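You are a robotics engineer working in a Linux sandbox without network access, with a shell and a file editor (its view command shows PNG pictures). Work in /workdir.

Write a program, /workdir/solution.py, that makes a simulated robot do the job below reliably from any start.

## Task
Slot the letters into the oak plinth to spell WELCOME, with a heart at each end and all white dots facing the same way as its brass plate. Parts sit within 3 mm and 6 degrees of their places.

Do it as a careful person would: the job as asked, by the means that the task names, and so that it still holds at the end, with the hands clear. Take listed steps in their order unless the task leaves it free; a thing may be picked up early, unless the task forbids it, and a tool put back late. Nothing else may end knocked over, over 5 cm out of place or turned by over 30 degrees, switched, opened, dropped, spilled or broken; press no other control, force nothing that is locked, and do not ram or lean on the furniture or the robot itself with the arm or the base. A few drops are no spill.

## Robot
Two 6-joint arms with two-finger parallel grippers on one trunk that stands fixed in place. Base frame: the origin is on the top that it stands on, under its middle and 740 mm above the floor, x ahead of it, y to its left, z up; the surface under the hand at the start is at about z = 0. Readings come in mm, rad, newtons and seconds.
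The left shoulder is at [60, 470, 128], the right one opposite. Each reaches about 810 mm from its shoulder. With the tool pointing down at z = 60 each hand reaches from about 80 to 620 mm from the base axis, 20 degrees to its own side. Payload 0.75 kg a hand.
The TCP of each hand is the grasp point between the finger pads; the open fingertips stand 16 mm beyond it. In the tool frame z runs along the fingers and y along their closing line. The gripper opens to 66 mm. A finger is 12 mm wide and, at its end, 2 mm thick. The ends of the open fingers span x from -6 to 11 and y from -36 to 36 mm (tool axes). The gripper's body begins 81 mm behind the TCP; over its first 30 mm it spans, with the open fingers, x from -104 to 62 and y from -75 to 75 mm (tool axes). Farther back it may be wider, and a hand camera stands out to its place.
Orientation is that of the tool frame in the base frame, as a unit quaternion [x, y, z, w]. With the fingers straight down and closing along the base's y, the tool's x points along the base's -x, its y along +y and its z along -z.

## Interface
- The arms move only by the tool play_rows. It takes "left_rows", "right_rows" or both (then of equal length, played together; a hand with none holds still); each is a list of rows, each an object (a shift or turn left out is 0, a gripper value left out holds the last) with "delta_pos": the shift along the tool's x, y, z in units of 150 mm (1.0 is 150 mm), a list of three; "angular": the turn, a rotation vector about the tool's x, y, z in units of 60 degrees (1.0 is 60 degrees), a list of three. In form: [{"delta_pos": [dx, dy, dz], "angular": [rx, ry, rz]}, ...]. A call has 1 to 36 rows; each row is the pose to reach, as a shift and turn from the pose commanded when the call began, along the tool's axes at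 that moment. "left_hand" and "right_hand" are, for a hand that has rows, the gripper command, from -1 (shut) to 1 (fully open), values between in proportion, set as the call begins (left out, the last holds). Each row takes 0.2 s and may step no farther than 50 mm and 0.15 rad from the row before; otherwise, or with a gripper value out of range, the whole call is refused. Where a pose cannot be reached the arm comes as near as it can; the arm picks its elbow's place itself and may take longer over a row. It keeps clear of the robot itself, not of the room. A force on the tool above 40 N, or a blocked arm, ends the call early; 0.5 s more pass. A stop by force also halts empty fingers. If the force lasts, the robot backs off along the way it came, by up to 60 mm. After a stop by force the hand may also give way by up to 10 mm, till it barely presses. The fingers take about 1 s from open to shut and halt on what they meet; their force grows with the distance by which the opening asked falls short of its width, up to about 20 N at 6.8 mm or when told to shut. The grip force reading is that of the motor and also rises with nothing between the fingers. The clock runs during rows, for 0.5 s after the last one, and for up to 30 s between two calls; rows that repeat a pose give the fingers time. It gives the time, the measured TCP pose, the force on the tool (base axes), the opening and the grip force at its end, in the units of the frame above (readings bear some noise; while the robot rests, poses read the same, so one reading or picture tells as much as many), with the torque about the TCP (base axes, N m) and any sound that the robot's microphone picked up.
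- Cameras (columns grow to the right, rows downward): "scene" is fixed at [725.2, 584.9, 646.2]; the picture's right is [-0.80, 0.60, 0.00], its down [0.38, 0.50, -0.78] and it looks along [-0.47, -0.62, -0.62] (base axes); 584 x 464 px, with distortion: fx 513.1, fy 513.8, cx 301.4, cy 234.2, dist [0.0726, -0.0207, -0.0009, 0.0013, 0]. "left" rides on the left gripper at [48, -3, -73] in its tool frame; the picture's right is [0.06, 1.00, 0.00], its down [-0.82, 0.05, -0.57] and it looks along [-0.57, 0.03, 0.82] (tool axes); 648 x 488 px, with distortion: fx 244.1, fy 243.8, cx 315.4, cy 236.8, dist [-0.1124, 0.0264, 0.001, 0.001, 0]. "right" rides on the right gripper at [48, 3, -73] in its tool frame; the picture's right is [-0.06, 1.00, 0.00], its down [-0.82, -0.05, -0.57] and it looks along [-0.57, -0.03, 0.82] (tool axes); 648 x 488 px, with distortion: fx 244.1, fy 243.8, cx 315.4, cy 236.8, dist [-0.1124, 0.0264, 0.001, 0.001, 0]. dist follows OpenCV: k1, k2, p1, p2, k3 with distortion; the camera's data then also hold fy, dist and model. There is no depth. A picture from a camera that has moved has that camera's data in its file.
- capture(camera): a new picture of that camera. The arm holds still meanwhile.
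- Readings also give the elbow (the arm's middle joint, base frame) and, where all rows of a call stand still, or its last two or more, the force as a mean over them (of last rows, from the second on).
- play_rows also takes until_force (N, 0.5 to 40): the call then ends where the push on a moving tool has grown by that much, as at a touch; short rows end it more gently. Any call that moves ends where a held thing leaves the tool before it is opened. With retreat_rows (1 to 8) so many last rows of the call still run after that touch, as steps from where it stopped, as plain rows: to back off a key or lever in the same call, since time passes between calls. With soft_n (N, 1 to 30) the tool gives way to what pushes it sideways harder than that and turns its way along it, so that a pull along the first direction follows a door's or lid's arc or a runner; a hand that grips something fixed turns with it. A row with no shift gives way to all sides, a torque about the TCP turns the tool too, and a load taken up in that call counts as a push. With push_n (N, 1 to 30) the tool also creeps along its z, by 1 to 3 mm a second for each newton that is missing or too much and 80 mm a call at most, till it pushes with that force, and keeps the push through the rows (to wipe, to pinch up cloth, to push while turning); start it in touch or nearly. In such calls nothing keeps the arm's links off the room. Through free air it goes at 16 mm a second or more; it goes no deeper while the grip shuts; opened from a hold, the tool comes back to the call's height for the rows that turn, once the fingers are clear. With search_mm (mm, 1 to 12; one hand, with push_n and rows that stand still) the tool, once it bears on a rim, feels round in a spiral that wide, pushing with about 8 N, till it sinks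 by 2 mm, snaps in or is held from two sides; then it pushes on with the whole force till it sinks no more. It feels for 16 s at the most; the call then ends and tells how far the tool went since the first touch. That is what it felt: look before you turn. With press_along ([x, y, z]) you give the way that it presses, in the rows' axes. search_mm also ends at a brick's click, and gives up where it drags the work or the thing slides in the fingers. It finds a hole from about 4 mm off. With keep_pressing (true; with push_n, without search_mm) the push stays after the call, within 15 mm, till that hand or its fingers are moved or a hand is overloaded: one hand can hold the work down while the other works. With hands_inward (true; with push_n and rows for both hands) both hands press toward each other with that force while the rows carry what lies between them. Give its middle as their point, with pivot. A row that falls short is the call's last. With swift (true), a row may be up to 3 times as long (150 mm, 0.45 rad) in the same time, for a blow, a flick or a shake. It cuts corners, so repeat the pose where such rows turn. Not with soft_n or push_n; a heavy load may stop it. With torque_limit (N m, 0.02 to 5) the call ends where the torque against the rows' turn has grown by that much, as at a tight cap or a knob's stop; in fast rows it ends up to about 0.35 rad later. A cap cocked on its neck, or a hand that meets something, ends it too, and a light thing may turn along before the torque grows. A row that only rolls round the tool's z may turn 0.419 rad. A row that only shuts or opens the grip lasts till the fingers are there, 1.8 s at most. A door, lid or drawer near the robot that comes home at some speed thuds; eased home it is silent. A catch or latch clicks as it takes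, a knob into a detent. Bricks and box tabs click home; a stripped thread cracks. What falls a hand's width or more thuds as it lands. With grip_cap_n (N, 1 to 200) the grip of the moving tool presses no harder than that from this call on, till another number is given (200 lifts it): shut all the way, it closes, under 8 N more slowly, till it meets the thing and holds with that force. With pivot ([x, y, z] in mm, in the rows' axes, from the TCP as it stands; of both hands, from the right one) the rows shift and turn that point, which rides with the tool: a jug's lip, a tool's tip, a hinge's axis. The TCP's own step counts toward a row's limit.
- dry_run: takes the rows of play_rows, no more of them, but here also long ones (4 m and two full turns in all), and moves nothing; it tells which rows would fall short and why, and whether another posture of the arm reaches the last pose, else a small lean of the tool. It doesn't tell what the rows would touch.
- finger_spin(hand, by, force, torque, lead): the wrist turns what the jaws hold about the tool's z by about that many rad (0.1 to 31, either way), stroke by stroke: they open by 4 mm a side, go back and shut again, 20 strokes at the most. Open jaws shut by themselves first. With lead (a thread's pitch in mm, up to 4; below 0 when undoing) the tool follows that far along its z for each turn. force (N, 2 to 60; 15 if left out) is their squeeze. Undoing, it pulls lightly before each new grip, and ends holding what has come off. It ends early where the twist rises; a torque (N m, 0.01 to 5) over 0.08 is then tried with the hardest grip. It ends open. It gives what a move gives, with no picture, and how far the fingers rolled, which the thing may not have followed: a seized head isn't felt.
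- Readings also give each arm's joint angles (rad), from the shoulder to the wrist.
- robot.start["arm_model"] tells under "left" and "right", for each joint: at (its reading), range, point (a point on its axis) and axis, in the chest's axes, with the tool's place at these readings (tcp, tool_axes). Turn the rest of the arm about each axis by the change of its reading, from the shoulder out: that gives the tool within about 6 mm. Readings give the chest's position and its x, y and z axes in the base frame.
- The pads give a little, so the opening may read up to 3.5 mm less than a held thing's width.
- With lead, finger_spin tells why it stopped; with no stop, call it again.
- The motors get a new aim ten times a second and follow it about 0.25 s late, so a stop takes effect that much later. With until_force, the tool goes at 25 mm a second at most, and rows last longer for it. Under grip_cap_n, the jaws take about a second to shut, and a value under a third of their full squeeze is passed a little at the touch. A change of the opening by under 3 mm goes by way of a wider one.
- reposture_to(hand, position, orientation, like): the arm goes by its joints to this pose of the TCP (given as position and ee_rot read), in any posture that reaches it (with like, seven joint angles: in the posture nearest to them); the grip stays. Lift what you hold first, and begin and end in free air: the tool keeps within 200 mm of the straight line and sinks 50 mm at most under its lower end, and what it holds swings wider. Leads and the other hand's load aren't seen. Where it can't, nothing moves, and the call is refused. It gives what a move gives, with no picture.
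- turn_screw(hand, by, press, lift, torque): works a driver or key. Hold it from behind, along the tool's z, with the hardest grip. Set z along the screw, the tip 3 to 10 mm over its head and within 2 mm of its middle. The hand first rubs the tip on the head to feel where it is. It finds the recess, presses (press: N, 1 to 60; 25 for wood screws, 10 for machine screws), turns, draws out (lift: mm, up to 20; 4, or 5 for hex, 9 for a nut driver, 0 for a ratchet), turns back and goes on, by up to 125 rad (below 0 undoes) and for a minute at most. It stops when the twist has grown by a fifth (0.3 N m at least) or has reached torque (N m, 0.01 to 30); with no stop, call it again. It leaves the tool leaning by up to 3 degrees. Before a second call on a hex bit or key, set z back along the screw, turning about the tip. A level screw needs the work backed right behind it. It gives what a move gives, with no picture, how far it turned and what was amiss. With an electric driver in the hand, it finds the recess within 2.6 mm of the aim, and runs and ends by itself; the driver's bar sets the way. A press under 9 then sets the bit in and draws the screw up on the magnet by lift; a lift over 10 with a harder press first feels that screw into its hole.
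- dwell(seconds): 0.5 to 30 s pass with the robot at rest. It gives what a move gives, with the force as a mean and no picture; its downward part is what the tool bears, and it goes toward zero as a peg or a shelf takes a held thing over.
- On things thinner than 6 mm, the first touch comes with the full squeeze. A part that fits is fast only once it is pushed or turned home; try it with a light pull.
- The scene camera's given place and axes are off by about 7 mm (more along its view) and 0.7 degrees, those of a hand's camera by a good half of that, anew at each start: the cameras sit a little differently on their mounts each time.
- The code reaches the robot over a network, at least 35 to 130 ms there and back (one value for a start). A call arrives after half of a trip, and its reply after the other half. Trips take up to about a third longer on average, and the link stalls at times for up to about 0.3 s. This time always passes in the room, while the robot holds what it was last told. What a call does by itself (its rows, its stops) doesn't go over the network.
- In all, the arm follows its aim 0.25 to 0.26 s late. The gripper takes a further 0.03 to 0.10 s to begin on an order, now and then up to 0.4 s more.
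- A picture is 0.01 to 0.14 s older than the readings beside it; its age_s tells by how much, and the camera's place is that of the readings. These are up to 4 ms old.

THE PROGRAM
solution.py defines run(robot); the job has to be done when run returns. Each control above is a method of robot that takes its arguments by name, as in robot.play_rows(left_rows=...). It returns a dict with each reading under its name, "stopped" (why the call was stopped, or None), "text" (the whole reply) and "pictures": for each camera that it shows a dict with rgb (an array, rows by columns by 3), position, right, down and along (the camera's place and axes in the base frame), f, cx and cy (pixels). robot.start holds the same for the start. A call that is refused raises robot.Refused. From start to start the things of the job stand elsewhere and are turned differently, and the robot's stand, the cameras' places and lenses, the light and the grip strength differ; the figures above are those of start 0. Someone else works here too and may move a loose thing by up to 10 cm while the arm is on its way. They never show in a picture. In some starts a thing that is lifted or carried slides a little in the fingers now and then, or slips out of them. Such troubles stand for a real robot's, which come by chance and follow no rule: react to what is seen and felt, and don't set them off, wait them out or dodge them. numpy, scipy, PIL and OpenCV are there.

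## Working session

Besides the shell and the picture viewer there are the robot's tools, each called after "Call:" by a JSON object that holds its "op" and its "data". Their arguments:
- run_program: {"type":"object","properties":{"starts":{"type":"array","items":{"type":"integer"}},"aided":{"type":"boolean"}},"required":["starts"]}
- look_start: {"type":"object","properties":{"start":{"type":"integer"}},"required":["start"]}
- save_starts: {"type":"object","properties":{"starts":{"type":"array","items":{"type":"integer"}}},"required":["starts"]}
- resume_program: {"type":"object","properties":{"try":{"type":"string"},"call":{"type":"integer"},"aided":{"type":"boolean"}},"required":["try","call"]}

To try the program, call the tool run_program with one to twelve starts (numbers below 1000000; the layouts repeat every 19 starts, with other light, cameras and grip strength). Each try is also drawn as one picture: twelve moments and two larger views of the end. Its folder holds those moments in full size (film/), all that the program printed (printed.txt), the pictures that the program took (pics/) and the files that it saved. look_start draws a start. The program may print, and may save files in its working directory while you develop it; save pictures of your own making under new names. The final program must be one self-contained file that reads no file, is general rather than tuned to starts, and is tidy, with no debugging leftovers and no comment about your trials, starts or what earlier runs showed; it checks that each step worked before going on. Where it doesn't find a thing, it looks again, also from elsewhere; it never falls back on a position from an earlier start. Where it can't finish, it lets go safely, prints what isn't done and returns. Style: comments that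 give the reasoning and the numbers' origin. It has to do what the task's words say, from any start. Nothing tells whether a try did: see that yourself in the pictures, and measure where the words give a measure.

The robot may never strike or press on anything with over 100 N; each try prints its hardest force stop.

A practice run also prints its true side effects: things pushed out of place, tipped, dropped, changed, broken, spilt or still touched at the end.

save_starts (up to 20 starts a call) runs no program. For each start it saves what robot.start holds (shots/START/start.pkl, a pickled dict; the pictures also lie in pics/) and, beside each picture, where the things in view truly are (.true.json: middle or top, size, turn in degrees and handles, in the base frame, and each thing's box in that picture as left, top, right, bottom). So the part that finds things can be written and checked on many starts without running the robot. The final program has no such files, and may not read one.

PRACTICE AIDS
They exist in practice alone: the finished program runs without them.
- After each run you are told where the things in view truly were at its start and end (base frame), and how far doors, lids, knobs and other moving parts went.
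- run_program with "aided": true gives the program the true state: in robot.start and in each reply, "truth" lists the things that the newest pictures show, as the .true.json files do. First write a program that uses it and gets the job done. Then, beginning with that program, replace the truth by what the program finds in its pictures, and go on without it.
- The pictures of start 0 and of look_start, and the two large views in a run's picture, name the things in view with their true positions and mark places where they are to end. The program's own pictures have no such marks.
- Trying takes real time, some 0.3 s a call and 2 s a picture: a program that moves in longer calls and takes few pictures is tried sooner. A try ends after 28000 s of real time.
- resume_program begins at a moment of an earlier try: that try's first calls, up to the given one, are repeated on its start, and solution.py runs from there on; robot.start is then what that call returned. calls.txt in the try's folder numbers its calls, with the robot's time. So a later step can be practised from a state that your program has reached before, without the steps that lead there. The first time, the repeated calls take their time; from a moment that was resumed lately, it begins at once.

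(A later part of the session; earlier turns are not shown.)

```bash
cd /workdir; cat src/10*.py src/20*.py src/25*.py src/30*.py
```

```text
import itertools
from collections import Counter, namedtuple
from contextlib import contextmanager

import cv2
import numpy as np
from scipy import ndimage
from scipy.spatial.transform import Rotation

# ---------------------------------------------------------------------------
# Rigid motions.  Lengths are in mm, angles in rad, poses are 4 x 4 matrices.
# ---------------------------------------------------------------------------

DEG = np.pi / 180
UP = np.array([0.0, 0.0, 1.0])


def rot_x(a):
    c, s = np.cos(a), np.sin(a)
    return np.array([[1.0, 0, 0], [0, c, -s], [0, s, c]])


def rot_y(a):
    c, s = np.cos(a), np.sin(a)
    return np.array([[c, 0, s], [0, 1.0, 0], [-s, 0, c]])


def rot_z(a):
    c, s = np.cos(a), np.sin(a)
    return np.array([[c, -s, 0], [s, c, 0], [0, 0, 1.0]])


def pose(rot=None, at=(0, 0, 0)):
    out = np.eye(4)
    if rot is not None:
        out[:3, :3] = rot
    out[:3, 3] = at
    return out


def aimed_tool(yaw, tilt, at=(0, 0, 0)):
    """A tool that points down, turned and tilted by so many degrees."""
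    return pose(rot_z(yaw * DEG) @ rot_y(np.pi + tilt * DEG), at)


def inverse(t):
    return pose(t[:3, :3].T, -t[:3, :3].T @ t[:3, 3])


def apply(t, points):
    return points @ t[:3, :3].T + t[:3, 3]


def shifted(t, by):
    return pose(t[:3, :3], t[:3, 3] + by)


def from_twist(x):
    """The pose of a shift x[:3] and a rotation vector x[3:]."""
    return pose(cv2.Rodrigues(np.array(x[3:], float))[0], x[:3])


def to_twist(t):
    return np.r_[t[:3, 3], Rotation.from_matrix(t[:3, :3]).as_rotvec()]


def gap(a, b):
    """Distance and angle between two poses."""
    cos = (np.sum(a[:3, :3] * b[:3, :3]) - 1) / 2
    return np.linalg.norm(a[:3, 3] - b[:3, 3]), np.arccos(np.clip(cos, -1, 1))


def between(a, b, share):
    return a @ from_twist(share * to_twist(inverse(a) @ b))


def adjoint(t):
    """Takes a small twist given in the frame t to the frame in which t is given."""
    rot = t[:3, :3]
    out = np.zeros((6, 6))
    out[:3, :3] = out[3:, 3:] = rot
    out[:3, 3:] = np.cross(t[:3, 3], rot.T).T
    return out


def unit(v):
    return v / np.maximum(np.linalg.norm(v, axis=-1, keepdims=True), 1e-9)


def heading(t):
    return np.arctan2(t[1, 0], t[0, 0])


def wrap(a):
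    return (a + np.pi) % (2 * np.pi) - np.pi


# ---------------------------------------------------------------------------
# Arm kinematics.  The lengths and limits are those of robot.start["arm_model"];
# its third joint is a dummy and is left out.  The left arm mirrors the right.
# ---------------------------------------------------------------------------

HANDS = ("right", "left")
MIRROR = {"right": 1.0, "left": -1.0}
SHOULDER = {"right": np.array([60.0, -470.0, 128.0]), "left": np.array([60.0, 470.0, 128.0])}
UPPER_ARM = np.array([59.55, 0.0, 300.0])
KINK = np.arctan2(UPPER_ARM[0], UPPER_ARM[2])
FOREARM = 300.0
WRIST_TO_TCP = 199.8
JOINT_LOW = np.array([-3.054, -1.815, 0.035, -3.054, -1.832, -3.054])
JOINT_HIGH = np.array([3.054, 1.221, 3.106, 3.054, 2.199, 3.054])
REAL_JOINTS = [0, 1, 3, 4, 5, 6]


def other(hand):
    return HANDS[hand == "right"]


def chain(hand, q):
    """The tool's pose, and a point on each joint's axis and that axis."""
    side, shoulder = MIRROR[hand], SHOULDER[hand]
    waist = rot_z(side * q[0])
    upper = waist @ rot_y(q[1])
    elbow = shoulder + upper @ UPPER_ARM
    fore = upper @ rot_y(q[2])
    wrist = elbow + FOREARM * fore[:, 2]
    rolled = fore @ rot_z(side * q[3])
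    bent = rolled @ rot_y(q[4])
    tool = pose(bent @ rot_z(side * q[5]), wrist + WRIST_TO_TCP * bent[:, 2])
    points = np.array([shoulder, shoulder, elbow, wrist, wrist, wrist])
    axes = np.array([side * UP, waist[:, 1], waist[:, 1], side * fore[:, 2], rolled[:, 1], side * bent[:, 2]])
    return tool, points, axes


def forward(hand, q):
    return chain(hand, q)[0]


def jacobian(hand, q):
    """The tool's pose, and its twist in its own axes for a turn of each joint."""
    tool, points, axes = chain(hand, q)
    rot = tool[:3, :3]
    return tool, np.c_[np.cross(axes, tool[:3, 3] - points) @ rot, axes @ rot].T


def backward(hand, tools):
    """Joint angles for one tool pose or an array of them, elbow up and wrist bent down; NaN where it is too far."""
    side = MIRROR[hand]
    x, y, z = np.moveaxis(tools[..., :3, 3] - WRIST_TO_TCP * tools[..., :3, 2] - SHOULDER[hand], -1, 0)
    upper = np.linalg.norm(UPPER_ARM)
    cos = (x * x + y * y + z * z - upper ** 2 - FOREARM ** 2) / (2 * upper * FOREARM)
    fold = np.arccos(np.where(np.abs(cos) < 1, cos, np.nan))
    waist = np.arctan2(y, x)
    lift = np.arctan2(np.hypot(x, y), z) - np.arctan2(FOREARM * np.sin(fold), upper + FOREARM * cos) - KINK
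    pitch = lift + fold + KINK
    along = np.stack([np.cos(waist) * np.sin(pitch), np.sin(waist) * np.sin(pitch), np.cos(pitch)], -1)
    across = np.stack([-np.sin(waist), np.cos(waist), 0 * waist], -1)
    rest = np.stack([np.cross(across, along), across, along], -2) @ tools[..., :3, :3]
    return np.stack([side * waist, lift, fold + KINK, side * np.arctan2(rest[..., 1, 2], rest[..., 0, 2]),
                     np.arccos(np.clip(rest[..., 2, 2], -1, 1)),
                     side * np.arctan2(rest[..., 2, 1], -rest[..., 2, 0])], -1)


def strain(q):
    """A cost that rises near a joint's limit and near a straight elbow or wrist; infinite at them."""
    spare = np.minimum(q - JOINT_LOW, JOINT_HIGH - q).min(-1)
    bend = np.minimum(q[..., 2] - KINK, q[..., 4])
    cost = (np.maximum(0.2 - spare, 0) / 0.15) ** 2 + (np.maximum(0.6 - bend, 0) / 0.3) ** 2
    return np.where((spare > 0.05) & (bend > 0.22), cost, np.inf)


# ---------------------------------------------------------------------------
# Moving an arm
# ---------------------------------------------------------------------------

class Setback(Exception):
    """A step didn't work; the job goes on from a fresh look."""


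class NoWay(Setback):
    """A move wasn't begun, as its way isn't clear."""


class Arm:
    """Drives one arm to given joint readings.

    Friction lets each soft joint rest anywhere within a band round its aim, and the arm's weight
    shifts and widens that band.  So each joint is aimed beyond its goal by the edge of the band
    towards which it moves.
    """

    # Aim minus reading of a rising and of a falling joint (mrad), fitted to some hundred moves:
    # a fixed part, and a part for each metre of the gripper's lever about the joint.
    EDGE = np.array([[3, 8.7, 8.5, 3.5, 3, 4], [-3, -4, -12.8, -3.5, -3, -3.5]]) / 1000
    EDGE_BY_LEVER = np.array([[0, -29, -23, -105, -85, 0], [0, -80, 0, -105, -85, 0]]) / 1000
    # The joints read in steps of 1.5 mrad.
    GRAIN = 0.0008

    def __init__(self, robot, hand):
        self.robot, self.hand = robot, hand
        # What the last moves have shown the edges to differ by.
        self.drift = np.zeros((2, 6))
        self.verdicts = {}
        self.read(robot.start)
        self.aim = self.q

    def edges(self, q):
        tool, points, axes = chain(self.hand, q)
        levers = np.sum(np.cross(apply(tool, -110 * UP) - points, -UP) * axes, 1) / 1000
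        return self.EDGE + self.EDGE_BY_LEVER * levers + self.drift

    def read(self, reply):
        self.q = np.array(reply[self.hand + "_joint angles"])[REAL_JOINTS]
        self.opening = reply[self.hand + "_opening"]
        self.grip = reply[self.hand + "_finger_force"]
        self.force = np.array(reply[self.hand + "_wrist_force"])

    def call(self, control, **arguments):
        try:
            reply = control(**arguments)
        except self.robot.Refused as refusal:
            raise Setback(f"a move was refused: {refusal}") from refusal
        self.read(reply)
        return reply

    def sync(self):
        """Rows count from the commanded pose, which no reading tells; a move by joints sets it."""
        self.aim = self.q + self.edges(self.q).mean(0)
        tool = forward(self.hand, self.aim)
        self.call(self.robot.reposture_to, hand=self.hand, position=tool[:3, 3].tolist(),
                  orientation=Rotation.from_matrix(tool[:3, :3]).as_quat().tolist(),
                  like=np.insert(self.aim, 2, 0.0).tolist())

    def rows(self, aims):
        here = inverse(forward(self.hand, self.aim))
        twists = [to_twist(here @ forward(self.hand, aim)) for aim in aims]
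        return {self.hand + "_rows": [{"delta_pos": (t[:3] / 150).tolist(), "angular": (t[3:] / (60 * DEG)).tolist()}
                                      for t in twists]}

    def play(self, aims, **options):
        """Plays aims, in as many calls as it takes to keep each under 36 rows and half a turn."""
        while aims:
            here = forward(self.hand, self.aim)
            count = next((k for k, aim in enumerate(aims) if k == 36 or gap(here, forward(self.hand, aim))[1] > 2.9),
                         len(aims))
            reply = self.call(self.robot.play_rows, **self.rows(aims[:count]), **options)
            self.aim, aims = aims[count - 1], aims[count:]
            # No joint's band reaches farther than 0.05 rad.
            if reply["stopped"] or np.abs(self.aim - self.q).max() > 0.1:
                self.aim = self.q
                raise Setback(reply["stopped"] or "the arm fell short")

    def may_follow(self, path):
        """Whether the robot, which keeps the arm off its own body by rules of its own, allows a path."""
        key = tuple(np.round(path[-1], 2))
        if key not in self.verdicts:
            text = self.robot.dry_run(**self.rows([q + self.edges(q).mean(0) for q in path]))["text"]
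            # The first row leads straight to the path, as the real move won't, so its failure means little.
            self.verdicts[key] = "fall short" not in text or "(row 1:" in text and "no clear posture" not in text
        return self.verdicts[key]

    def fingers(self, opening):
        self.play([self.aim], **{self.hand + "_hand": 2 * opening / FULL_OPENING - 1})

    def feel_for_hole(self):
        """Presses lightly down and feels round in a spiral."""
        down = -forward(self.hand, self.aim)[2, :3]
        self.call(self.robot.play_rows, **self.rows([self.aim]), push_n=8, search_mm=7, press_along=down.tolist())
        self.sync()

    def follow(self, path, step=45.0, learn=True):
        """Moves along a list of joint readings, by at most step (mm) a row."""
        self.drift *= np.exp(-np.abs(path[-1] - self.q).max() / 0.5)
        aims, q, joints = [self.aim], self.q, np.arange(6)
        falls, moved = np.zeros(6, int), np.zeros(6, bool)
        for goal in subdivide(self.hand, [self.q] + list(path), 10.0)[1:]:
            moves = np.abs(goal - q) > self.GRAIN
            falls, moved = np.where(moves, goal < q, falls), moved | moves
            # A joint that turns back crosses its band before it moves.
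            lead = self.edges(goal)[falls, joints]
            aims += [np.where(moves, q + lead, aims[-1]), np.where(moves, goal + lead, aims[-1])]
            q = np.where(moves, goal, q)
        self.play(paced(self.hand, aims, step))
        if learn:
            self.drift[falls, joints] += moved * 0.6 * (q - self.q).clip(-0.01, 0.01)


def lengths(hand, path):
    """The steps of a joint path in mm.  A row may go 50 mm or 0.15 rad, so a rad counts as 330 mm."""
    tools = [forward(hand, q) for q in path]
    steps = np.array([gap(a, b) for a, b in zip(tools, tools[1:])]) * [1, 330]
    return np.maximum(steps.max(1), 200 * np.abs(np.diff(path, axis=0)).max(1))


def subdivide(hand, path, step):
    """Fills a joint path in with points about step (mm) apart."""
    out = [path[0]]
    for a, b in zip(path, path[1:]):
        count = int(lengths(hand, np.linspace(a, b, 5)).sum() / step) + 1
        out += list(np.linspace(a, b, count + 1)[1:])
    return out


def paced(hand, path, step):
    """Rows along a joint path.  They shorten to 2 mm at its end, as the arm stops wide of a long row."""
    along = np.r_[0, np.cumsum(lengths(hand, path) + 1e-9)]
    left = [0.0]
    while left[-1] < along[-1]:
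        left.append(left[-1] + min(step, 2 + 0.45 * left[-1]))
    marks = along[-1] * (1 - np.array(left[-2::-1]) / left[-1])
    return list(np.array([np.interp(marks, along, joint) for joint in np.transpose(path)]).T)


# ---------------------------------------------------------------------------
# The parts.  Each is an outline in its x (reading direction) and z (up), 18 mm
# thick along y, with the dots on the -y face and the origin under the tenon.
# The outlines were measured on pictures rectified to the parts' faces.
# ---------------------------------------------------------------------------

HALF_THICK = 9.0
COLLAR_TOP = 19.6
TOP = 79.0
# Tenon and collar.  The tenon's lowest 2.5 mm are bevelled all round, which guides it into a socket.
FOOT = [(-14, 2.5), (-11.5, 0), (11.5, 0), (14, 2.5), (14, 15), (24, 15),
        (24, COLLAR_TOP), (-24, COLLAR_TOP), (-24, 15), (-14, 15)]
SOCKET_DEPTH = 14.0
PAINT, WOOD = 1, 2


def mirrored(right_half):
    """A symmetric outline from its right half, which is listed from the bottom up."""
    return right_half + [(-x, z) for x, z in right_half[::-1] if x]


def oval(x, z, half_width, half_height, first, last):
    angles = np.linspace(first, last, int(abs(last - first) / 14) + 1) * DEG
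    return [(x + half_width * np.cos(a), max(z + half_height * np.sin(a), COLLAR_TOP)) for a in angles]


# Counter-clockwise round the paint; a second outline is a hole.
OUTLINES = {
    "W": [mirrored([(0, 41), (6.5, COLLAR_TOP), (15.7, COLLAR_TOP), (25.6, TOP), (15.7, TOP), (9.8, 45.3),
                    (3.3, 69.3)])],
    "E": [[(-18.6, COLLAR_TOP), (18.6, COLLAR_TOP), (18.6, 30), (-7.2, 30), (-7.2, 44.3), (13.6, 44.3),
           (13.6, 54.3), (-7.2, 54.3), (-7.2, 68.9), (18.6, 68.9), (18.6, TOP), (-18.6, TOP)]],
    "L": [[(-18.6, COLLAR_TOP), (18.6, COLLAR_TOP), (18.6, 30), (-7.2, 30), (-7.2, TOP), (-18.6, TOP)]],
    "C": [oval(0, 49, 22.6, 30, 29, 331) + oval(0, 49, 11.8, 19.6, 323, 37)],
    "O": [oval(0, 49, 22.3, 30, 0, 345), oval(0, 49, 11.8, 19.5, 345, 0)],
    "M": [mirrored([(0, 32.4), (13.7, 53.9), (13.7, COLLAR_TOP), (24, COLLAR_TOP), (24, TOP), (15, TOP),
                    (0, 50.3)])],
    "T": [mirrored([(5.9, COLLAR_TOP), (5.9, 69), (21.8, 69), (21.8, TOP)])],
    "heart": [mirrored([(5, COLLAR_TOP), (12.5, 27.5), (19.5, 35.5), (23, 41.5), (24.3, 48.5), (23, 54.5),
                        (19.5, 59), (15, 61.8), (10, 62.6), (5, 61), (1.5, 57.5), (0, 55.5)])],
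}
SYMMETRIC = ("W", "O", "M", "T", "heart")
# The sockets' contents as read from the plate's side, and the one spare letter.
WORD = ("heart", "W", "E", "L", "C", "O", "M", "E", "heart")
SPARE = "T"


class Shape:
    """A part's solid, with what is needed to find it in pictures."""

    CELL = 0.25
    CORNER = np.array([-40.0, -12.0])

    def __init__(self, name):
        self.name = name
        self.colour = "pink" if name == "heart" else "green"
        self.outlines = [np.array(outline, float) for outline in OUTLINES[name]]
        self.labels = np.zeros((420, 320), np.uint8)
        for label, outlines in ((WOOD, [np.array(FOOT)]), (PAINT, self.outlines)):
            cells = [np.round((o - self.CORNER) / self.CELL * 16).astype(np.int32) for o in outlines]
            cv2.fillPoly(self.labels, cells, label, shift=4)
        solid = self.labels > 0
        self.distance = self.CELL * (ndimage.distance_transform_edt(~solid)
                                     - ndimage.distance_transform_edt(solid)).astype(np.float32)
        self.paint_depth = self.CELL * ndimage.distance_transform_edt(self.labels == PAINT).astype(np.float32)
        self.corners = np.concatenate(self.outlines + [np.array(FOOT)])
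        self.half = np.array([np.abs(self.corners[:, 0]).max(), HALF_THICK, self.corners[:, 1].max() / 2])
        self.middle = np.array([0, 0, self.half[2]])
        self.weight_at = self.lift(self.grid(2.0, PAINT, WOOD), [0]).mean(0)
        self.paint_points = self.lift(self.grid(5.0, PAINT), [-5.5, 5.5])
        self.foot_points = self.lift(self.grid(5.0, WOOD), [-5.5, 5.5])
        face = self.grid(1.5, PAINT)
        self.face_points = face[self.lookup(self.paint_depth, face) > 2.5]
        self.hull = self.corners[cv2.convexHull(self.corners.astype(np.float32), returnPoints=False)[:, 0]]
        self.hull_points = self.lift(self.hull, [-HALF_THICK, HALF_THICK])
        self.make_edges()
        self.make_rests()

    def lookup(self, table, flat):
        """A table's values at points (x, z) of the outline's plane."""
        cells = (flat - self.CORNER) / self.CELL + 0.5
        return table[cells[..., 1].clip(0, 419).astype(int), cells[..., 0].clip(0, 319).astype(int)]

    def grid(self, spacing, *labels):
        flat = np.stack(np.meshgrid(np.arange(-30 + spacing / 2, 30, spacing), np.arange(spacing / 2, 80, spacing)), -1)
        return flat[np.isin(self.lookup(self.labels, flat), labels)]

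    @staticmethod
    def lift(flat, depths):
        return np.concatenate([np.insert(np.asarray(flat, float), 1, y, axis=1) for y in depths])

    def clearance(self, points):
        """Roughly how far points, in the part's frame, are outside it."""
        flat = points[..., ::2]
        near = flat.clip(self.CORNER + 1, self.CORNER + [79, 104])
        a = self.lookup(self.distance, near) + np.linalg.norm(flat - near, axis=-1)
        b = np.abs(points[..., 1]) - HALF_THICK
        return np.hypot(np.maximum(a, 0), np.maximum(b, 0)) + np.minimum(np.maximum(a, b), 0)

    def make_edges(self):
        """Points along all edges: place, direction, the two faces' normals, label, and whether it is convex."""
        rows, across = [], np.array([0, 1.0, 0])
        for label, outline in [(PAINT, o) for o in self.outlines] + [(WOOD, np.array(FOOT, float))]:
            corners = self.lift(outline, [0])
            sides = np.roll(corners, -1, 0) - corners
            normals = np.cross(across, unit(sides))
            for k, (corner, side, normal) in enumerate(zip(corners, sides, normals)):
                if label == WOOD and min(corner[2], corner[2] + side[2]) < 1:
                    continue  # the bevel lies in shadow
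                joint = label == PAINT and max(corner[2], corner[2] + side[2]) < COLLAR_TOP + 0.1
                count = max(1, int(round(np.linalg.norm(side) / 4)))
                for point in corner + side * (np.arange(count)[:, None] + 0.5) / count:
                    if label == WOOD and self.lookup(self.labels, (point + normal)[::2]) == PAINT:
                        continue
                    for y in (-1, 1):
                        rows.append((point + y * HALF_THICK * across, unit(side), y * across,
                                     y * across if joint else normal, -UP if joint else y * across + normal,
                                     label, not joint, joint))
                before = normals[k - 1]
                joint = label == PAINT and corner[2] < COLLAR_TOP + 0.1
                if joint:
                    before, normal = UP, (normal if abs(normal[0]) > abs(before[0]) else before)
                convex = not joint and np.cross(sides[k - 1], side)[1] < 0
                if abs(normal[0]) > 1e-3 or not joint:
                    for y in (-6, -2, 2, 6):
                        rows.append((corner + y * across, across, before, normal,
                                     normal - UP if joint else before + normal, label, convex, joint))
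        columns = [np.array(column) for column in zip(*rows)]
        self.edge_at, self.edge_along, self.edge_first, self.edge_second, self.edge_out = columns[:5]
        self.edge_label, self.edge_convex, self.edge_joint = columns[5:]
        self.edge_sharp = np.sum(self.edge_first * self.edge_second, 1) < 0.6

    def make_rests(self):
        """The poses in which it can lie on the table, turned so that its middle is over the origin; upright first."""
        turns, steady = [np.eye(3), rot_x(np.pi / 2), rot_x(-np.pi / 2)], [True] * 3
        for a, b in zip(self.hull, np.roll(self.hull, -1, 0)):
            length = np.linalg.norm(b - a)
            share = (self.weight_at[::2] - a) @ (b - a) / length ** 2
            turn = rot_y(np.arctan2(*(b - a)[::-1]))
            if length > 8 and 0 < share < 1 and turn[2, 2] < 0.9:
                turns.append(turn)
                # Some sides carry it only just, and it rolls off them when it is let go.
                steady.append(length * min(share, 1 - share) > 8)
        self.rests = []
        for turn in turns:
            middle = turn @ self.middle
            self.rests.append(pose(turn, (-middle[0], -middle[1], -(self.hull_points @ turn[2]).min())))
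        self.steady_rests = list(itertools.compress(self.rests, steady))

    def cast(self, starts, ways, depth=False):
        """The label that each ray (part's frame, unit direction) meets first, or 0; with depth, also how far it runs."""
        low, high = self.middle - self.half, self.middle + self.half
        ways = np.where(np.abs(ways) < 1e-6, 1e-6, ways)
        a, b = (low - starts) / ways, (high - starts) / ways
        enter, leave = np.maximum(np.minimum(a, b).max(-1), 0), np.maximum(a, b).min(-1)
        met = np.zeros(len(ways), np.uint8)
        some = np.flatnonzero(leave > enter)
        reach = enter[some, None] + (leave - enter)[some, None] * np.linspace(0.01, 0.99, 14)
        flat = np.broadcast_to(starts, ways.shape)[some, None, ::2] + reach[..., None] * ways[some, None, ::2]
        labels = self.lookup(self.labels, flat)
        first = np.arange(len(some)), np.argmax(labels > 0, 1)
        met[some], enter[some] = labels[first], reach[first]
        return (met, enter) if depth else met


SHAPES = {name: Shape(name) for name in OUTLINES}


# ---------------------------------------------------------------------------
# The gripper, in the tool's frame, as measured with the other hand's camera
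# ---------------------------------------------------------------------------

FULL_OPENING = 66.0
# Sections of a finger: z, its span in x, and its span in y beyond half the opening.
FINGER = np.array([(16, -2, 8, 0, 2.5), (0, -6, 11, 0.5, 10), (-20, -16, 17, 3, 22), (-32, -22, 21, 4, 28),
                   (-45, -29, 29, 5, 31), (-57, -25, 25, 6, 32), (-76, -20, 20, 6, 32)], float)
# Rail, camera on its stalk, motor, the block on the far side with its arm, and the wrist: low and high corners.
BODY = np.array([((-22, -78, -98), (26, 78, -76)), ((20, -11, -96), (62, 11, -73)),
                 ((-36, -36, -166), (22, 36, -97)), ((-104, -26, -134), (-58, 26, -96)),
                 ((-60, -16, -132), (-34, 16, -112)), ((-36, -36, -225), (36, 36, -166))], float)


def finger_sections(opening, heights):
    """The corners of both fingers' sections at these z: 2 fingers x heights x 4 corners x 3."""
    x0, x1, y0, y1 = (np.interp(heights, FINGER[::-1, 0], FINGER[::-1, k]) for k in range(1, 5))
    one = np.stack([np.stack([x, y + opening / 2, heights], -1)
                    for x, y in ((x0, y0), (x1, y0), (x1, y1), (x0, y1))], 1)
    return np.stack([one, one * [1, -1, 1]])


def finger_points(opening):
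    """Points on the fingers' skin, close enough that no 10 mm stroke passes between them."""
    corners = finger_sections(opening, np.array([16, 11, 6, 0, -7, -14, -22, -30, -38, -46, -56, -66.0]))
    following = np.roll(corners, -1, 2)
    return np.concatenate([corners, (2 * corners + following)[:, 2:] / 3,
                           (corners + 2 * following)[:, 4:] / 3], 1).reshape(-1, 3)


def box_skin(low, high, spacing):
    axes = [np.linspace(a, b, int(np.ceil((b - a) / spacing)) + 1) for a, b in zip(low, high)]
    points = np.stack(np.meshgrid(*axes), -1).reshape(-1, 3)
    return points[np.any((points == low) | (points == high), 1)]


BODY_POINTS = np.concatenate([box_skin(low, high, 17.0 if high[2] > -100 else 25.0) for low, high in BODY])
# The gripper's outermost points as seen from the side; the lowest of them tells its height over the table.
OUTPOSTS = np.array([(-2, 0, 16), (8, 0, 16), (62, 0, -73), (-104, 0, -96)], float)
```

```bash
cd /workdir; cat src/40*.py src/65*.py
```

```text
# ---------------------------------------------------------------------------
# Pictures
# ---------------------------------------------------------------------------

def sample(image, pixels, blend=cv2.INTER_LINEAR):
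    """The values of an image at an array of (column, row) pairs."""
    flat = pixels.reshape(-1, 2).astype(np.float32)
    if not len(flat):
        return np.zeros(pixels.shape[:-1] + image.shape[2:], image.dtype)
    grid = np.resize(flat, (-(-len(flat) // 256), 256, 2))  # remap wants short sides
    values = cv2.remap(image, grid, None, blend, borderMode=cv2.BORDER_REPLICATE)
    return values.reshape((-1,) + image.shape[2:])[:len(flat)].reshape(pixels.shape[:-1] + image.shape[2:])


# Shares of a colour hold in light and shade; the 20 keeps the grain of dark pixels out.
def greenness(c):
    r, g, b = c[..., 0], c[..., 1], c[..., 2]
    # Where the green is clipped, lit paint turns cyan.
    return np.maximum((g - np.maximum(r, b)) / (g + 20), (g > 215) * (g - r - 35) / 200)


def pinkness(c):
    r, g, b = c[..., 0], c[..., 1], c[..., 2]
    # Where the red is clipped, lit pink pales; only its blue still tells it from lit wood.
    clipped = (r > 238) * np.minimum(r - g - 4, 4 * (b - g) + 8) / 100
    return np.maximum(np.minimum(0.5 * (r - g), 2 * (b - g) + 0.15 * r) / (r + 20), clipped)


def woodness(c):
    return np.minimum(c[..., 1] - c[..., 2], 3 * (c[..., 0] - c[..., 1]) + 15) / (c[..., 1] + 20)


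def may_be_wood(c):
    """Lit wood may be burnt out to a white of any tint."""
    return (woodness(c) > 0.02) | (c[..., :2].min(-1) > 195)


def is_paint(colour, c):
    """Both limits lie about midway between the palest paint and the most tinted table."""
    return greenness(c) > 0.07 if colour == "green" else pinkness(c) > 0.085


def any_paint(c):
    return is_paint("green", c) | is_paint("pink", c)


def is_untold(c):
    """A lit face may be burnt out to white, and a heart's shaded one takes on a brown from the wood."""
    r, g, b = c[..., 0], c[..., 1], c[..., 2]
    # Wood has its green over a third of the way from its blue to its red.
    brown = (r - g > 0.17 * (r + 20)) & (g - b < 0.3 * (r - b))
    return ((c.min(-1) > 215) | brown) & ~any_paint(c)


# Mixes of red, green and blue that are high on a thing and low round it.  Being linear, they
# put a blurred edge at its true place.
GLOW = np.array([0.5, 0.5, -0.35], np.float32)
TINT = {"green": np.array([-0.6, 1.0, -0.4], np.float32), "pink": np.array([0.55, -1.2, 0.65], np.float32)}


# The kinds of pixels; 0 is the table and all else.
WOODEN, PAINTED, UNTOLD = 1, {"green": 2, "pink": 3}, 4


def camera_pose(picture):
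    u, _, vt = np.linalg.svd(np.array([picture["right"], picture["down"], picture["along"]]).T)
    return pose(u @ vt, picture["position"])


class View:
    """One picture, with its lens, its colour maps and the best known pose of its camera."""

    def __init__(self, camera, picture, joints=None):
        self.camera, self.joints = camera, joints
        self.eye = self.opening = None
        self.read = camera_pose(picture)
        self.pose = self.read
        self.slack = np.zeros(6)
        self.focal = np.array([picture["f"], picture.get("fy", picture["f"])])
        self.centre = np.array([picture["cx"], picture["cy"]])
        self.dist = np.array(picture.get("dist", np.zeros(5)), float)
        self.rgb = np.ascontiguousarray(picture["rgb"], np.uint8)
        self.size = np.array(self.rgb.shape[1::-1])
        self.fingers, self.covered = np.zeros((2,) + self.rgb.shape[:2], np.uint8)
        smooth = cv2.GaussianBlur(self.rgb.astype(np.float32), (0, 0), 0.7)
        self.kinds = (WOODEN * (woodness(smooth) > 0.1)).astype(np.uint8)
        for colour, kind in PAINTED.items():
            paint = is_paint(colour, smooth).astype(np.uint8)
            # The white dots count as paint.
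            dots = cv2.morphologyEx(paint, cv2.MORPH_CLOSE, cv2.getStructuringElement(cv2.MORPH_ELLIPSE, (9, 9)))
            around = cv2.blur(smooth.min(2) * paint, (11, 11)) / (cv2.blur(paint.astype(np.float32), (11, 11)) + 1e-3)
            self.kinds[(paint > 0) | (dots > 0) & (smooth.min(2) > 1.15 * around) & (self.kinds == 0)] = kind
        self.kinds[(self.kinds == 0) & is_untold(smooth)] = UNTOLD

    def kind_at(self, pixels):
        return sample(self.kinds, pixels, cv2.INTER_NEAREST)

    def new_kind_at(self, pixels):
        """Like kind_at, but paint that a known part accounts for tells nothing."""
        kind = self.kind_at(pixels)
        return np.where((kind > WOODEN) & (sample(self.covered, pixels, cv2.INTER_NEAREST) > 0), UNTOLD, kind)

    def colours(self, pixels):
        return sample(self.rgb, pixels).astype(np.float32)

    def mask_fingers(self, eye, opening):
        """Marks where the hand's own fingers and rail hide the room.  eye: the camera's pose in the tool's frame."""
        self.eye, self.opening = eye, opening
        sections = finger_sections(opening, np.linspace(16, -76, 24))
        pieces = [finger[k:k + 2].reshape(-1, 3) for finger in sections for k in range(23)]
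        pieces += [box_skin((-22, y, -98), (26, y + 26, -76), 6.0) for y in range(-78, 78, 26)]
        self.fingers = self.shadow([apply(inverse(eye), piece) for piece in pieces])

    def mask_parts(self, parts):
        self.covered = self.shadow([self.local(apply(part.pose, part.shape.hull_points)) for part in parts])

    def shadow(self, pieces):
        """The pixels that convex pieces, given in the camera's frame, cover or come within 4 px of."""
        mask = np.zeros(self.rgb.shape[:2], np.uint8)
        for points in pieces:
            points = points[points[:, 2] > 8]
            if len(points) > 2:
                cv2.fillConvexPoly(mask, cv2.convexHull(self.lens(points).round().astype(np.int32)), 1)
        return cv2.dilate(mask, np.ones((9, 9), np.uint8))

    def shows(self, points, margin=2.0):
        """Which of these points, in the camera's frame, are in the picture and not behind a finger."""
        pixels = self.lens(points)
        return (points[..., 2] > 20) & self.inside(pixels, margin) & (sample(self.fingers, pixels) == 0)

    def lens(self, points):
        """Pixels of points that are given in the camera's frame."""
        z = np.maximum(points[..., 2], 1.0)
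        x, y = points[..., 0] / z, points[..., 1] / z
        r2 = np.minimum(x * x + y * y, 4.0)  # the lens model ends outside the picture
        k1, k2, p1, p2, k3 = self.dist
        k = 1 + r2 * (k1 + r2 * (k2 + r2 * k3))
        bent = np.stack([x * k + 2 * p1 * x * y + p2 * (r2 + 2 * x * x),
                         y * k + p1 * (r2 + 2 * y * y) + 2 * p2 * x * y], -1)
        return bent * self.focal + self.centre

    def lens_slope(self, points):
        """Pixels, and their derivative by the points."""
        near = self.lens(points[:, None] + np.r_[np.zeros((1, 3)), 0.01 * np.eye(3)])
        return near[:, 0], (near[:, 1:] - near[:, :1]).transpose(0, 2, 1) / 0.01

    def local(self, points):
        return (points - self.pose[:3, 3]) @ self.pose[:3, :3]

    def project(self, points):
        return self.lens(self.local(points))

    def inside(self, pixels, margin=2.0):
        return np.all((pixels > margin) & (pixels < self.size - 1 - margin), -1)

    def rays(self, pixels):
        """Unit directions, in the camera's frame, of pixels."""
        matrix = np.array([[self.focal[0], 0, self.centre[0]], [0, self.focal[1], self.centre[1]], [0, 0, 1]])
        flat = cv2.undistortPointsIter(np.array(pixels, float).reshape(-1, 1, 2), matrix, self.dist, None, None,
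                                       (cv2.TERM_CRITERIA_COUNT, 20, 0)).reshape(-1, 2)
        return unit(np.c_[flat, np.ones(len(flat))])

    def edge_normals(self, points, along, outward):
        """Pixels of edge points (camera frame), the edges' outward normals there, and the pixels' slope."""
        pixels, slope = self.lens_slope(points)
        tangent = unit(np.einsum("nij,nj->ni", slope, along))
        normal = tangent[:, ::-1] * [1, -1]
        flip = np.einsum("ni,nij,nj->n", normal, slope, outward) < 0
        normal[flip] *= -1
        return pixels, normal, slope


def find_steps(view, mix, pixels, normals, reach):
    """Along each normal, the offset and size of the steepest fall of a colour mix (None: of any change)."""
    offsets = np.arange(-reach - 1, reach + 1.1, 0.5)
    line = pixels[:, None] + offsets[:, None] * normals[:, None]
    side = (normals[:, ::-1] * [1, -1])[:, None]
    profile = view.colours(np.stack([line - side, line, line + side])).mean(0)
    fall, offsets = profile[:, :-4] - profile[:, 4:], offsets[2:-2]
    fall = np.linalg.norm(fall, axis=-1) if mix is None else fall @ mix
    peak = np.zeros(fall.shape, bool)
    peak[:, 1:-1] = (fall[:, 1:-1] >= fall[:, :-2]) & (fall[:, 1:-1] >= fall[:, 2:])
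    # Of several steps the nearer is the likelier.
    best = np.argmax(peak * fall * np.exp(-0.5 * (offsets / reach) ** 2), 1).clip(1, len(offsets) - 2)
    rows = np.arange(len(pixels))
    a, b, c = fall[rows, best - 1], fall[rows, best], fall[rows, best + 1]
    fine = (0.5 * (a - c) / np.minimum(a - 2 * b + c, -1e-6)).clip(-1, 1)
    return offsets[best] + 0.5 * fine, b * peak[rows, best]


# ---------------------------------------------------------------------------
# Finding the parts
# ---------------------------------------------------------------------------

class Part:
    """A letter or heart at a pose."""

    def __init__(self, shape, at):
        self.shape, self.pose = shape, at
        # How surely the dots are on the face that the pose has in front; a lopsided letter shows it by its form.
        self.sure = 0.0 if shape.name in SYMMETRIC else np.inf

    def middle(self):
        return apply(self.pose, self.shape.middle)

    def box(self):
        return self.pose @ pose(at=self.shape.middle), self.shape.half

    def hides(self, eye, points):
        """Which points (base frame) it hides from an eye."""
        to_part = inverse(self.pose)
        start, ends = apply(to_part, eye), apply(to_part, points)
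        return self.shape.cast(ends, unit(start - ends)) > 0

    def look_for_dots(self, view, bars, others):
        """Weighs what a view shows of the dots, and turns the pose round if they are on its back."""
        eye = view.pose[:3, 3]
        side = np.sign(apply(inverse(self.pose), eye)[1])
        points = apply(self.pose, Shape.lift(self.shape.face_points, [side * HALF_THICK]))
        # A dot is 4 mm wide, and must cover some pixels in both directions.
        slant = side * unit(eye - points[0]) @ self.pose[:3, 1]
        width = 4 * slant * view.focal[0] / np.linalg.norm(eye - points[0])
        seen = in_sight(view, bars, points)
        if width < 1.3 or slant < 0.3 or seen.mean() < 0.5:
            return
        for part in others:
            seen &= ~part.hides(eye, points)
        colours = view.colours(view.project(points[seen]))
        if seen.mean() < 0.5 or is_paint(self.shape.colour, colours).mean() < 0.6:
            return
        # The paint's weakest colour is as strong as the rest on a dot.  Shadows leave that ratio alone.
        weak, strong = colours.T[[0, 1] if self.shape.colour == "green" else [1, 0]]
        white = (weak + 3) / (strong + 3)
        spots = (np.percentile(white, 94) - np.median(white)) / (1.001 - min(np.median(white), 1))
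        # A plain face gives under 0.15, a dotted one over 0.33.
        self.sure -= side * np.clip((spots - 0.24) / 0.12, -1, 1) * min(width / 3, 1) ** 2 * seen.mean()
        if self.sure < 0:
            self.pose, self.sure = self.pose @ pose(rot_z(np.pi)), -self.sure


def plate_evidence(view, bars, plinth, parts):
    """Above 0 if a view says that the plate is on the plinth's -y side, below 0 if on its other side."""
    eye = apply(inverse(plinth.pose), view.pose[:3, 3])
    side = np.sign(eye[1])
    eye[1] -= side * plinth.size[1] / 2
    # Pixels to a mm of the side's height.
    fineness = view.focal[0] / np.linalg.norm(eye) * side * eye[1] / np.hypot(eye[1], eye[2])
    steps = []
    # The plate is 100 x 16 mm, in the middle of the side.  Both its ends must show the same step in colour.
    for end in (-1, 1):
        means = []
        for xs in (np.arange(22, 46, 2.0), np.arange(55, 80, 2.0)):
            points = apply(plinth.pose, np.array([(end * x, side * (plinth.size[1] / 2 + 1), z)
                                                  for x in xs for z in (11, 14, 17)]))
            seen = in_sight(view, bars, points)
            for part in parts:
                seen &= ~part.hides(view.pose[:3, 3], points)
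            if seen.mean() < 0.5 or fineness < 0.12:
                return 0.0
            means.append(np.log(np.median(view.colours(view.project(points[seen])), 0) + 10))
        steps.append(means[1] - means[0])
    contrast = np.sqrt(max(steps[0] @ steps[1], 0))
    return -side * np.clip((contrast - 0.14) / 0.08, -1, 1) * min(fineness / 0.5, 1) ** 2


def nearest_views(views, bars, at, count):
    """The views that show a place (a small cloud of points) best, from ways that differ."""
    middle = at.mean(0)
    ways = unit(np.array([view.pose[:3, 3] for view in views]) - middle)
    worth = np.array([in_sight(view, bars, at).mean() * view.focal[0] / np.linalg.norm(view.pose[:3, 3] - middle)
                      for view in views])
    chosen = []
    while len(chosen) < count and worth.max() > 0.12:
        chosen.append(int(np.argmax(worth)))
        worth *= 1 - 0.6 * np.maximum(ways @ ways[chosen[-1]], 0) ** 8
        worth[chosen[-1]] = 0
    return [views[k] for k in chosen]


def carve(views, bars, points, kinds):
    """For each kind of paint, the share of the views that show it at each point; 0 where they can't tell its depth."""
    hits, ways = np.zeros((len(kinds), len(points)), np.float32), np.zeros((len(kinds), len(points), 3), np.float32)
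    misses = np.zeros(len(points), np.float32)
    alive = np.arange(len(points))
    for view in views:
        some = alive[in_sight(view, bars, points[alive])]
        local = view.local(points[some])
        kind = view.new_kind_at(view.lens(local))
        weight = np.minimum(view.focal[0] / np.linalg.norm(local, axis=1), 1)
        misses[some] += weight * (kind <= WOODEN)
        for k, wanted in enumerate(kinds):
            hit = kind == wanted
            hits[k, some[hit]] += weight[hit]
            ways[k, some[hit]] += weight[hit, None] * unit(local[hit]) @ view.pose[:3, :3].T
        alive = alive[misses[alive] < 1.5 + hits[:, alive].max(0)]
    # Rays that run within 12 degrees of one another leave the depth open.
    crossed = np.linalg.norm(ways, axis=-1) < 0.98 * hits
    return crossed * hits / (hits + misses + 0.2)


def likeness(shape, at, views, bars):
    """The area (mm2) of paint and wood that the views show where this pose has them, less twice the area
    where they show the table; and the share of its paint that they confirm."""
    score, confirmed, paint = 0.0, 0.0, 1e-6
    corners = apply(at, shape.hull_points)
    for view in views:
        outline = view.project(corners)
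        depth = np.linalg.norm(view.local(corners.mean(0)))
        low, high = np.maximum(outline.min(0), 0), np.minimum(outline.max(0), view.size - 1)
        stride = max(1.5 * view.focal[0] / depth, 1.0)
        pixels = np.stack(np.meshgrid(*[np.arange(a, b, stride) for a, b in zip(low, high)]), -1).reshape(-1, 2)
        if len(pixels) < 10:
            continue
        relative = inverse(at) @ view.pose
        rays = view.rays(pixels)
        label, reach = shape.cast(relative[:3, 3], rays @ relative[:3, :3].T, depth=True)
        met = label > 0
        label, pixels = label[met], pixels[met]
        seen = in_sight(view, bars, apply(view.pose, rays[met] * reach[met, None]))
        label, kind = label[seen], view.new_kind_at(pixels[seen])
        area = (stride * depth / view.focal[0]) ** 2 * min(view.focal[0] / depth, 1)
        right = np.sum((label == PAINT) & (kind == PAINTED[shape.colour]))
        wrong = np.sum((label == PAINT) & (kind <= WOODEN))
        score += area * (right - 2 * wrong + np.sum((label == WOOD) * np.select([kind == WOODEN, kind == 0], [1, -1], -0.5)))
        confirmed, paint = confirmed + area * right, paint + area * (right + wrong)
    return score / max(len(views), 1), confirmed / paint


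def guesses(shapes, poses_of, solid, corner, cell, shifts, count):
    """The best poses of the shapes by how much of their paint lies in a carved volume.

    poses_of(shape) lists poses about the volume's middle; each is tried at all shifts (in cells).
    """
    strides = np.array(solid.strides) // solid.itemsize
    middle = corner + cell * (np.array(solid.shape) // 2) * [1, 1, 0]
    found = []
    for shape in shapes:
        poses = poses_of(shape)
        points = np.einsum("pij,nj->pni", poses[:, :3, :3], shape.paint_points) + poses[:, None, :3, 3]
        cells = np.round((points + middle - corner) / cell).astype(int) @ strides
        scores = np.array([solid.take(cells + shift @ strides, mode="clip").sum(1) for shift in shifts])
        best, kept = scores.max(0), []
        for k in np.argsort(-best):
            at = shifted(poses[k], middle + cell * shifts[scores[:, k].argmax()])
            twins = [at, at @ pose(rot_z(np.pi))][:1 + (shape.name in SYMMETRIC)]
            if all(gap(twin, earlier)[1] > 35 * DEG for twin in twins for earlier in kept):
                kept.append(at)
                found.append((best[k] * 0.97 ** len(kept), shape, at))
                if len(kept) == count:
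                    break
    return [guess[1:] for guess in sorted(found, key=lambda guess: -guess[0])[:count]]


def resting_poses(shape):
    poses = np.array([pose(rot_z(yaw)) @ rest for rest in shape.rests for yaw in np.arange(0, 360, 15) * DEG])
    poses[:, :2, 3] -= (poses[:, :3, :3] @ shape.paint_points.mean(0) + poses[:, :3, 3])[:, :2]
    return poses


def tumbled_poses(shape):
    """Poses turned every way, for a part that leans on something."""
    poses = np.array([pose(rot) for rot in Rotation.random(1500, np.random.default_rng(0)).as_matrix()])
    poses[:, :2, 3] = -(poses[:, :3, :3] @ shape.paint_points.mean(0))[:, :2]
    poses[:, 2, 3] = -(poses[:, 2, :3] @ shape.hull_points.T).min(1)
    return poses


def overlaps(shape, at, bars, parts):
    """Whether a pose would put more than a twentieth of a part's paint inside a bar, another part or the table."""
    points = apply(at, shape.paint_points)
    inside = points[:, 2] < -2
    for box, half in (bar.box() for bar in bars):
        inside |= np.all(np.abs(apply(inverse(box), points)) < half - 1, 1)
    for part in parts:
        inside |= part.shape.clearance(apply(inverse(part.pose), points)) < -1
    return inside.mean() > 0.05


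def identify(views, bars, known, shapes, seed):
    """The part that best explains the paint round a seed, or None."""
    cell = 4.0
    corner = np.r_[seed[:2] - 22 * cell, 0.0]
    points = corner + cell * np.moveaxis(np.indices((45, 45, 34)), 0, -1)
    views = nearest_views(views, bars, seed + 25 * np.r_[np.eye(3), -np.eye(3)], 8)
    share = carve(views, bars, points.reshape(-1, 3), [PAINTED[shapes[0].colour]]).reshape(points.shape[:3])
    for part in known:
        share[part.shape.clearance(apply(inverse(part.pose), points)) < 1] = 0
    solid = (4 * share - 2.6).clip(-1.2, 1).astype(np.float32)
    shifts = np.array([(x, y, z) for x in range(-5, 6) for y in range(-5, 6) for z in (0, 2, 4) if x * x + y * y < 30])
    # A true part scores 500 and more, a phantom between two others under 100.
    best = (150.0, 0.0, None)
    for poses_of, shifts, count in ((resting_poses, shifts, 10), (tumbled_poses, shifts[(shifts % 2 == 0).all(1)], 14)):
        for shape, at in guesses(shapes, poses_of, solid, corner, cell, shifts, count):
            at, rim = fit_part(shape, at, views[:5], bars, ANY_WAY, (8, 5, 3))
            score, confirmed = likeness(shape, at, views, bars)
            if confirmed > 0.8 and rim > 0.35 and score > best[0] and not overlaps(shape, at, bars, known):
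                best = (score, confirmed, Part(shape, at))
        if best[1] > 0.92:
            break
    if best[2]:
        best[2].pose = fit_part(best[2].shape, best[2].pose, views, bars, ANY_WAY, (3, 2, 2))[0]
    return best[2]


def find_parts(views, bars, known):
    """The parts, other than the known ones, that the views show."""
    cell = 8.0
    points = np.array([-40, -664, 4]) + cell * np.moveaxis(np.indices((102, 167, 12)), 0, -1)
    found = []
    for view in views:
        view.mask_parts(known)
    for colour, share in zip(PAINTED, carve(views, bars, points.reshape(-1, 3), list(PAINTED.values()))):
        spots = points.reshape(-1, 3)[share > 0.7]
        while True:
            parts = known + found
            for part in parts:
                spots = spots[part.shape.clearance(apply(inverse(part.pose), spots)) > 7]
            names = [name for name in SHAPES if SHAPES[name].colour == colour
                     and (WORD + (SPARE,)).count(name) > sum(part.shape.name == name for part in parts)]
            near = np.linalg.norm(spots[:, None] - spots, axis=-1) < 30
            # The smallest part fills 30 cells.
            if not names or not len(spots) or near.sum(1).max() < 10:
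                break
            cluster = near[near.sum(1).argmax()]
            part = identify(views, bars, parts, [SHAPES[name] for name in names], spots[cluster].mean(0))
            if part:
                found.append(part)
                for view in views:
                    view.mask_parts(known + found)
            else:
                spots = spots[~cluster]
    return found
```

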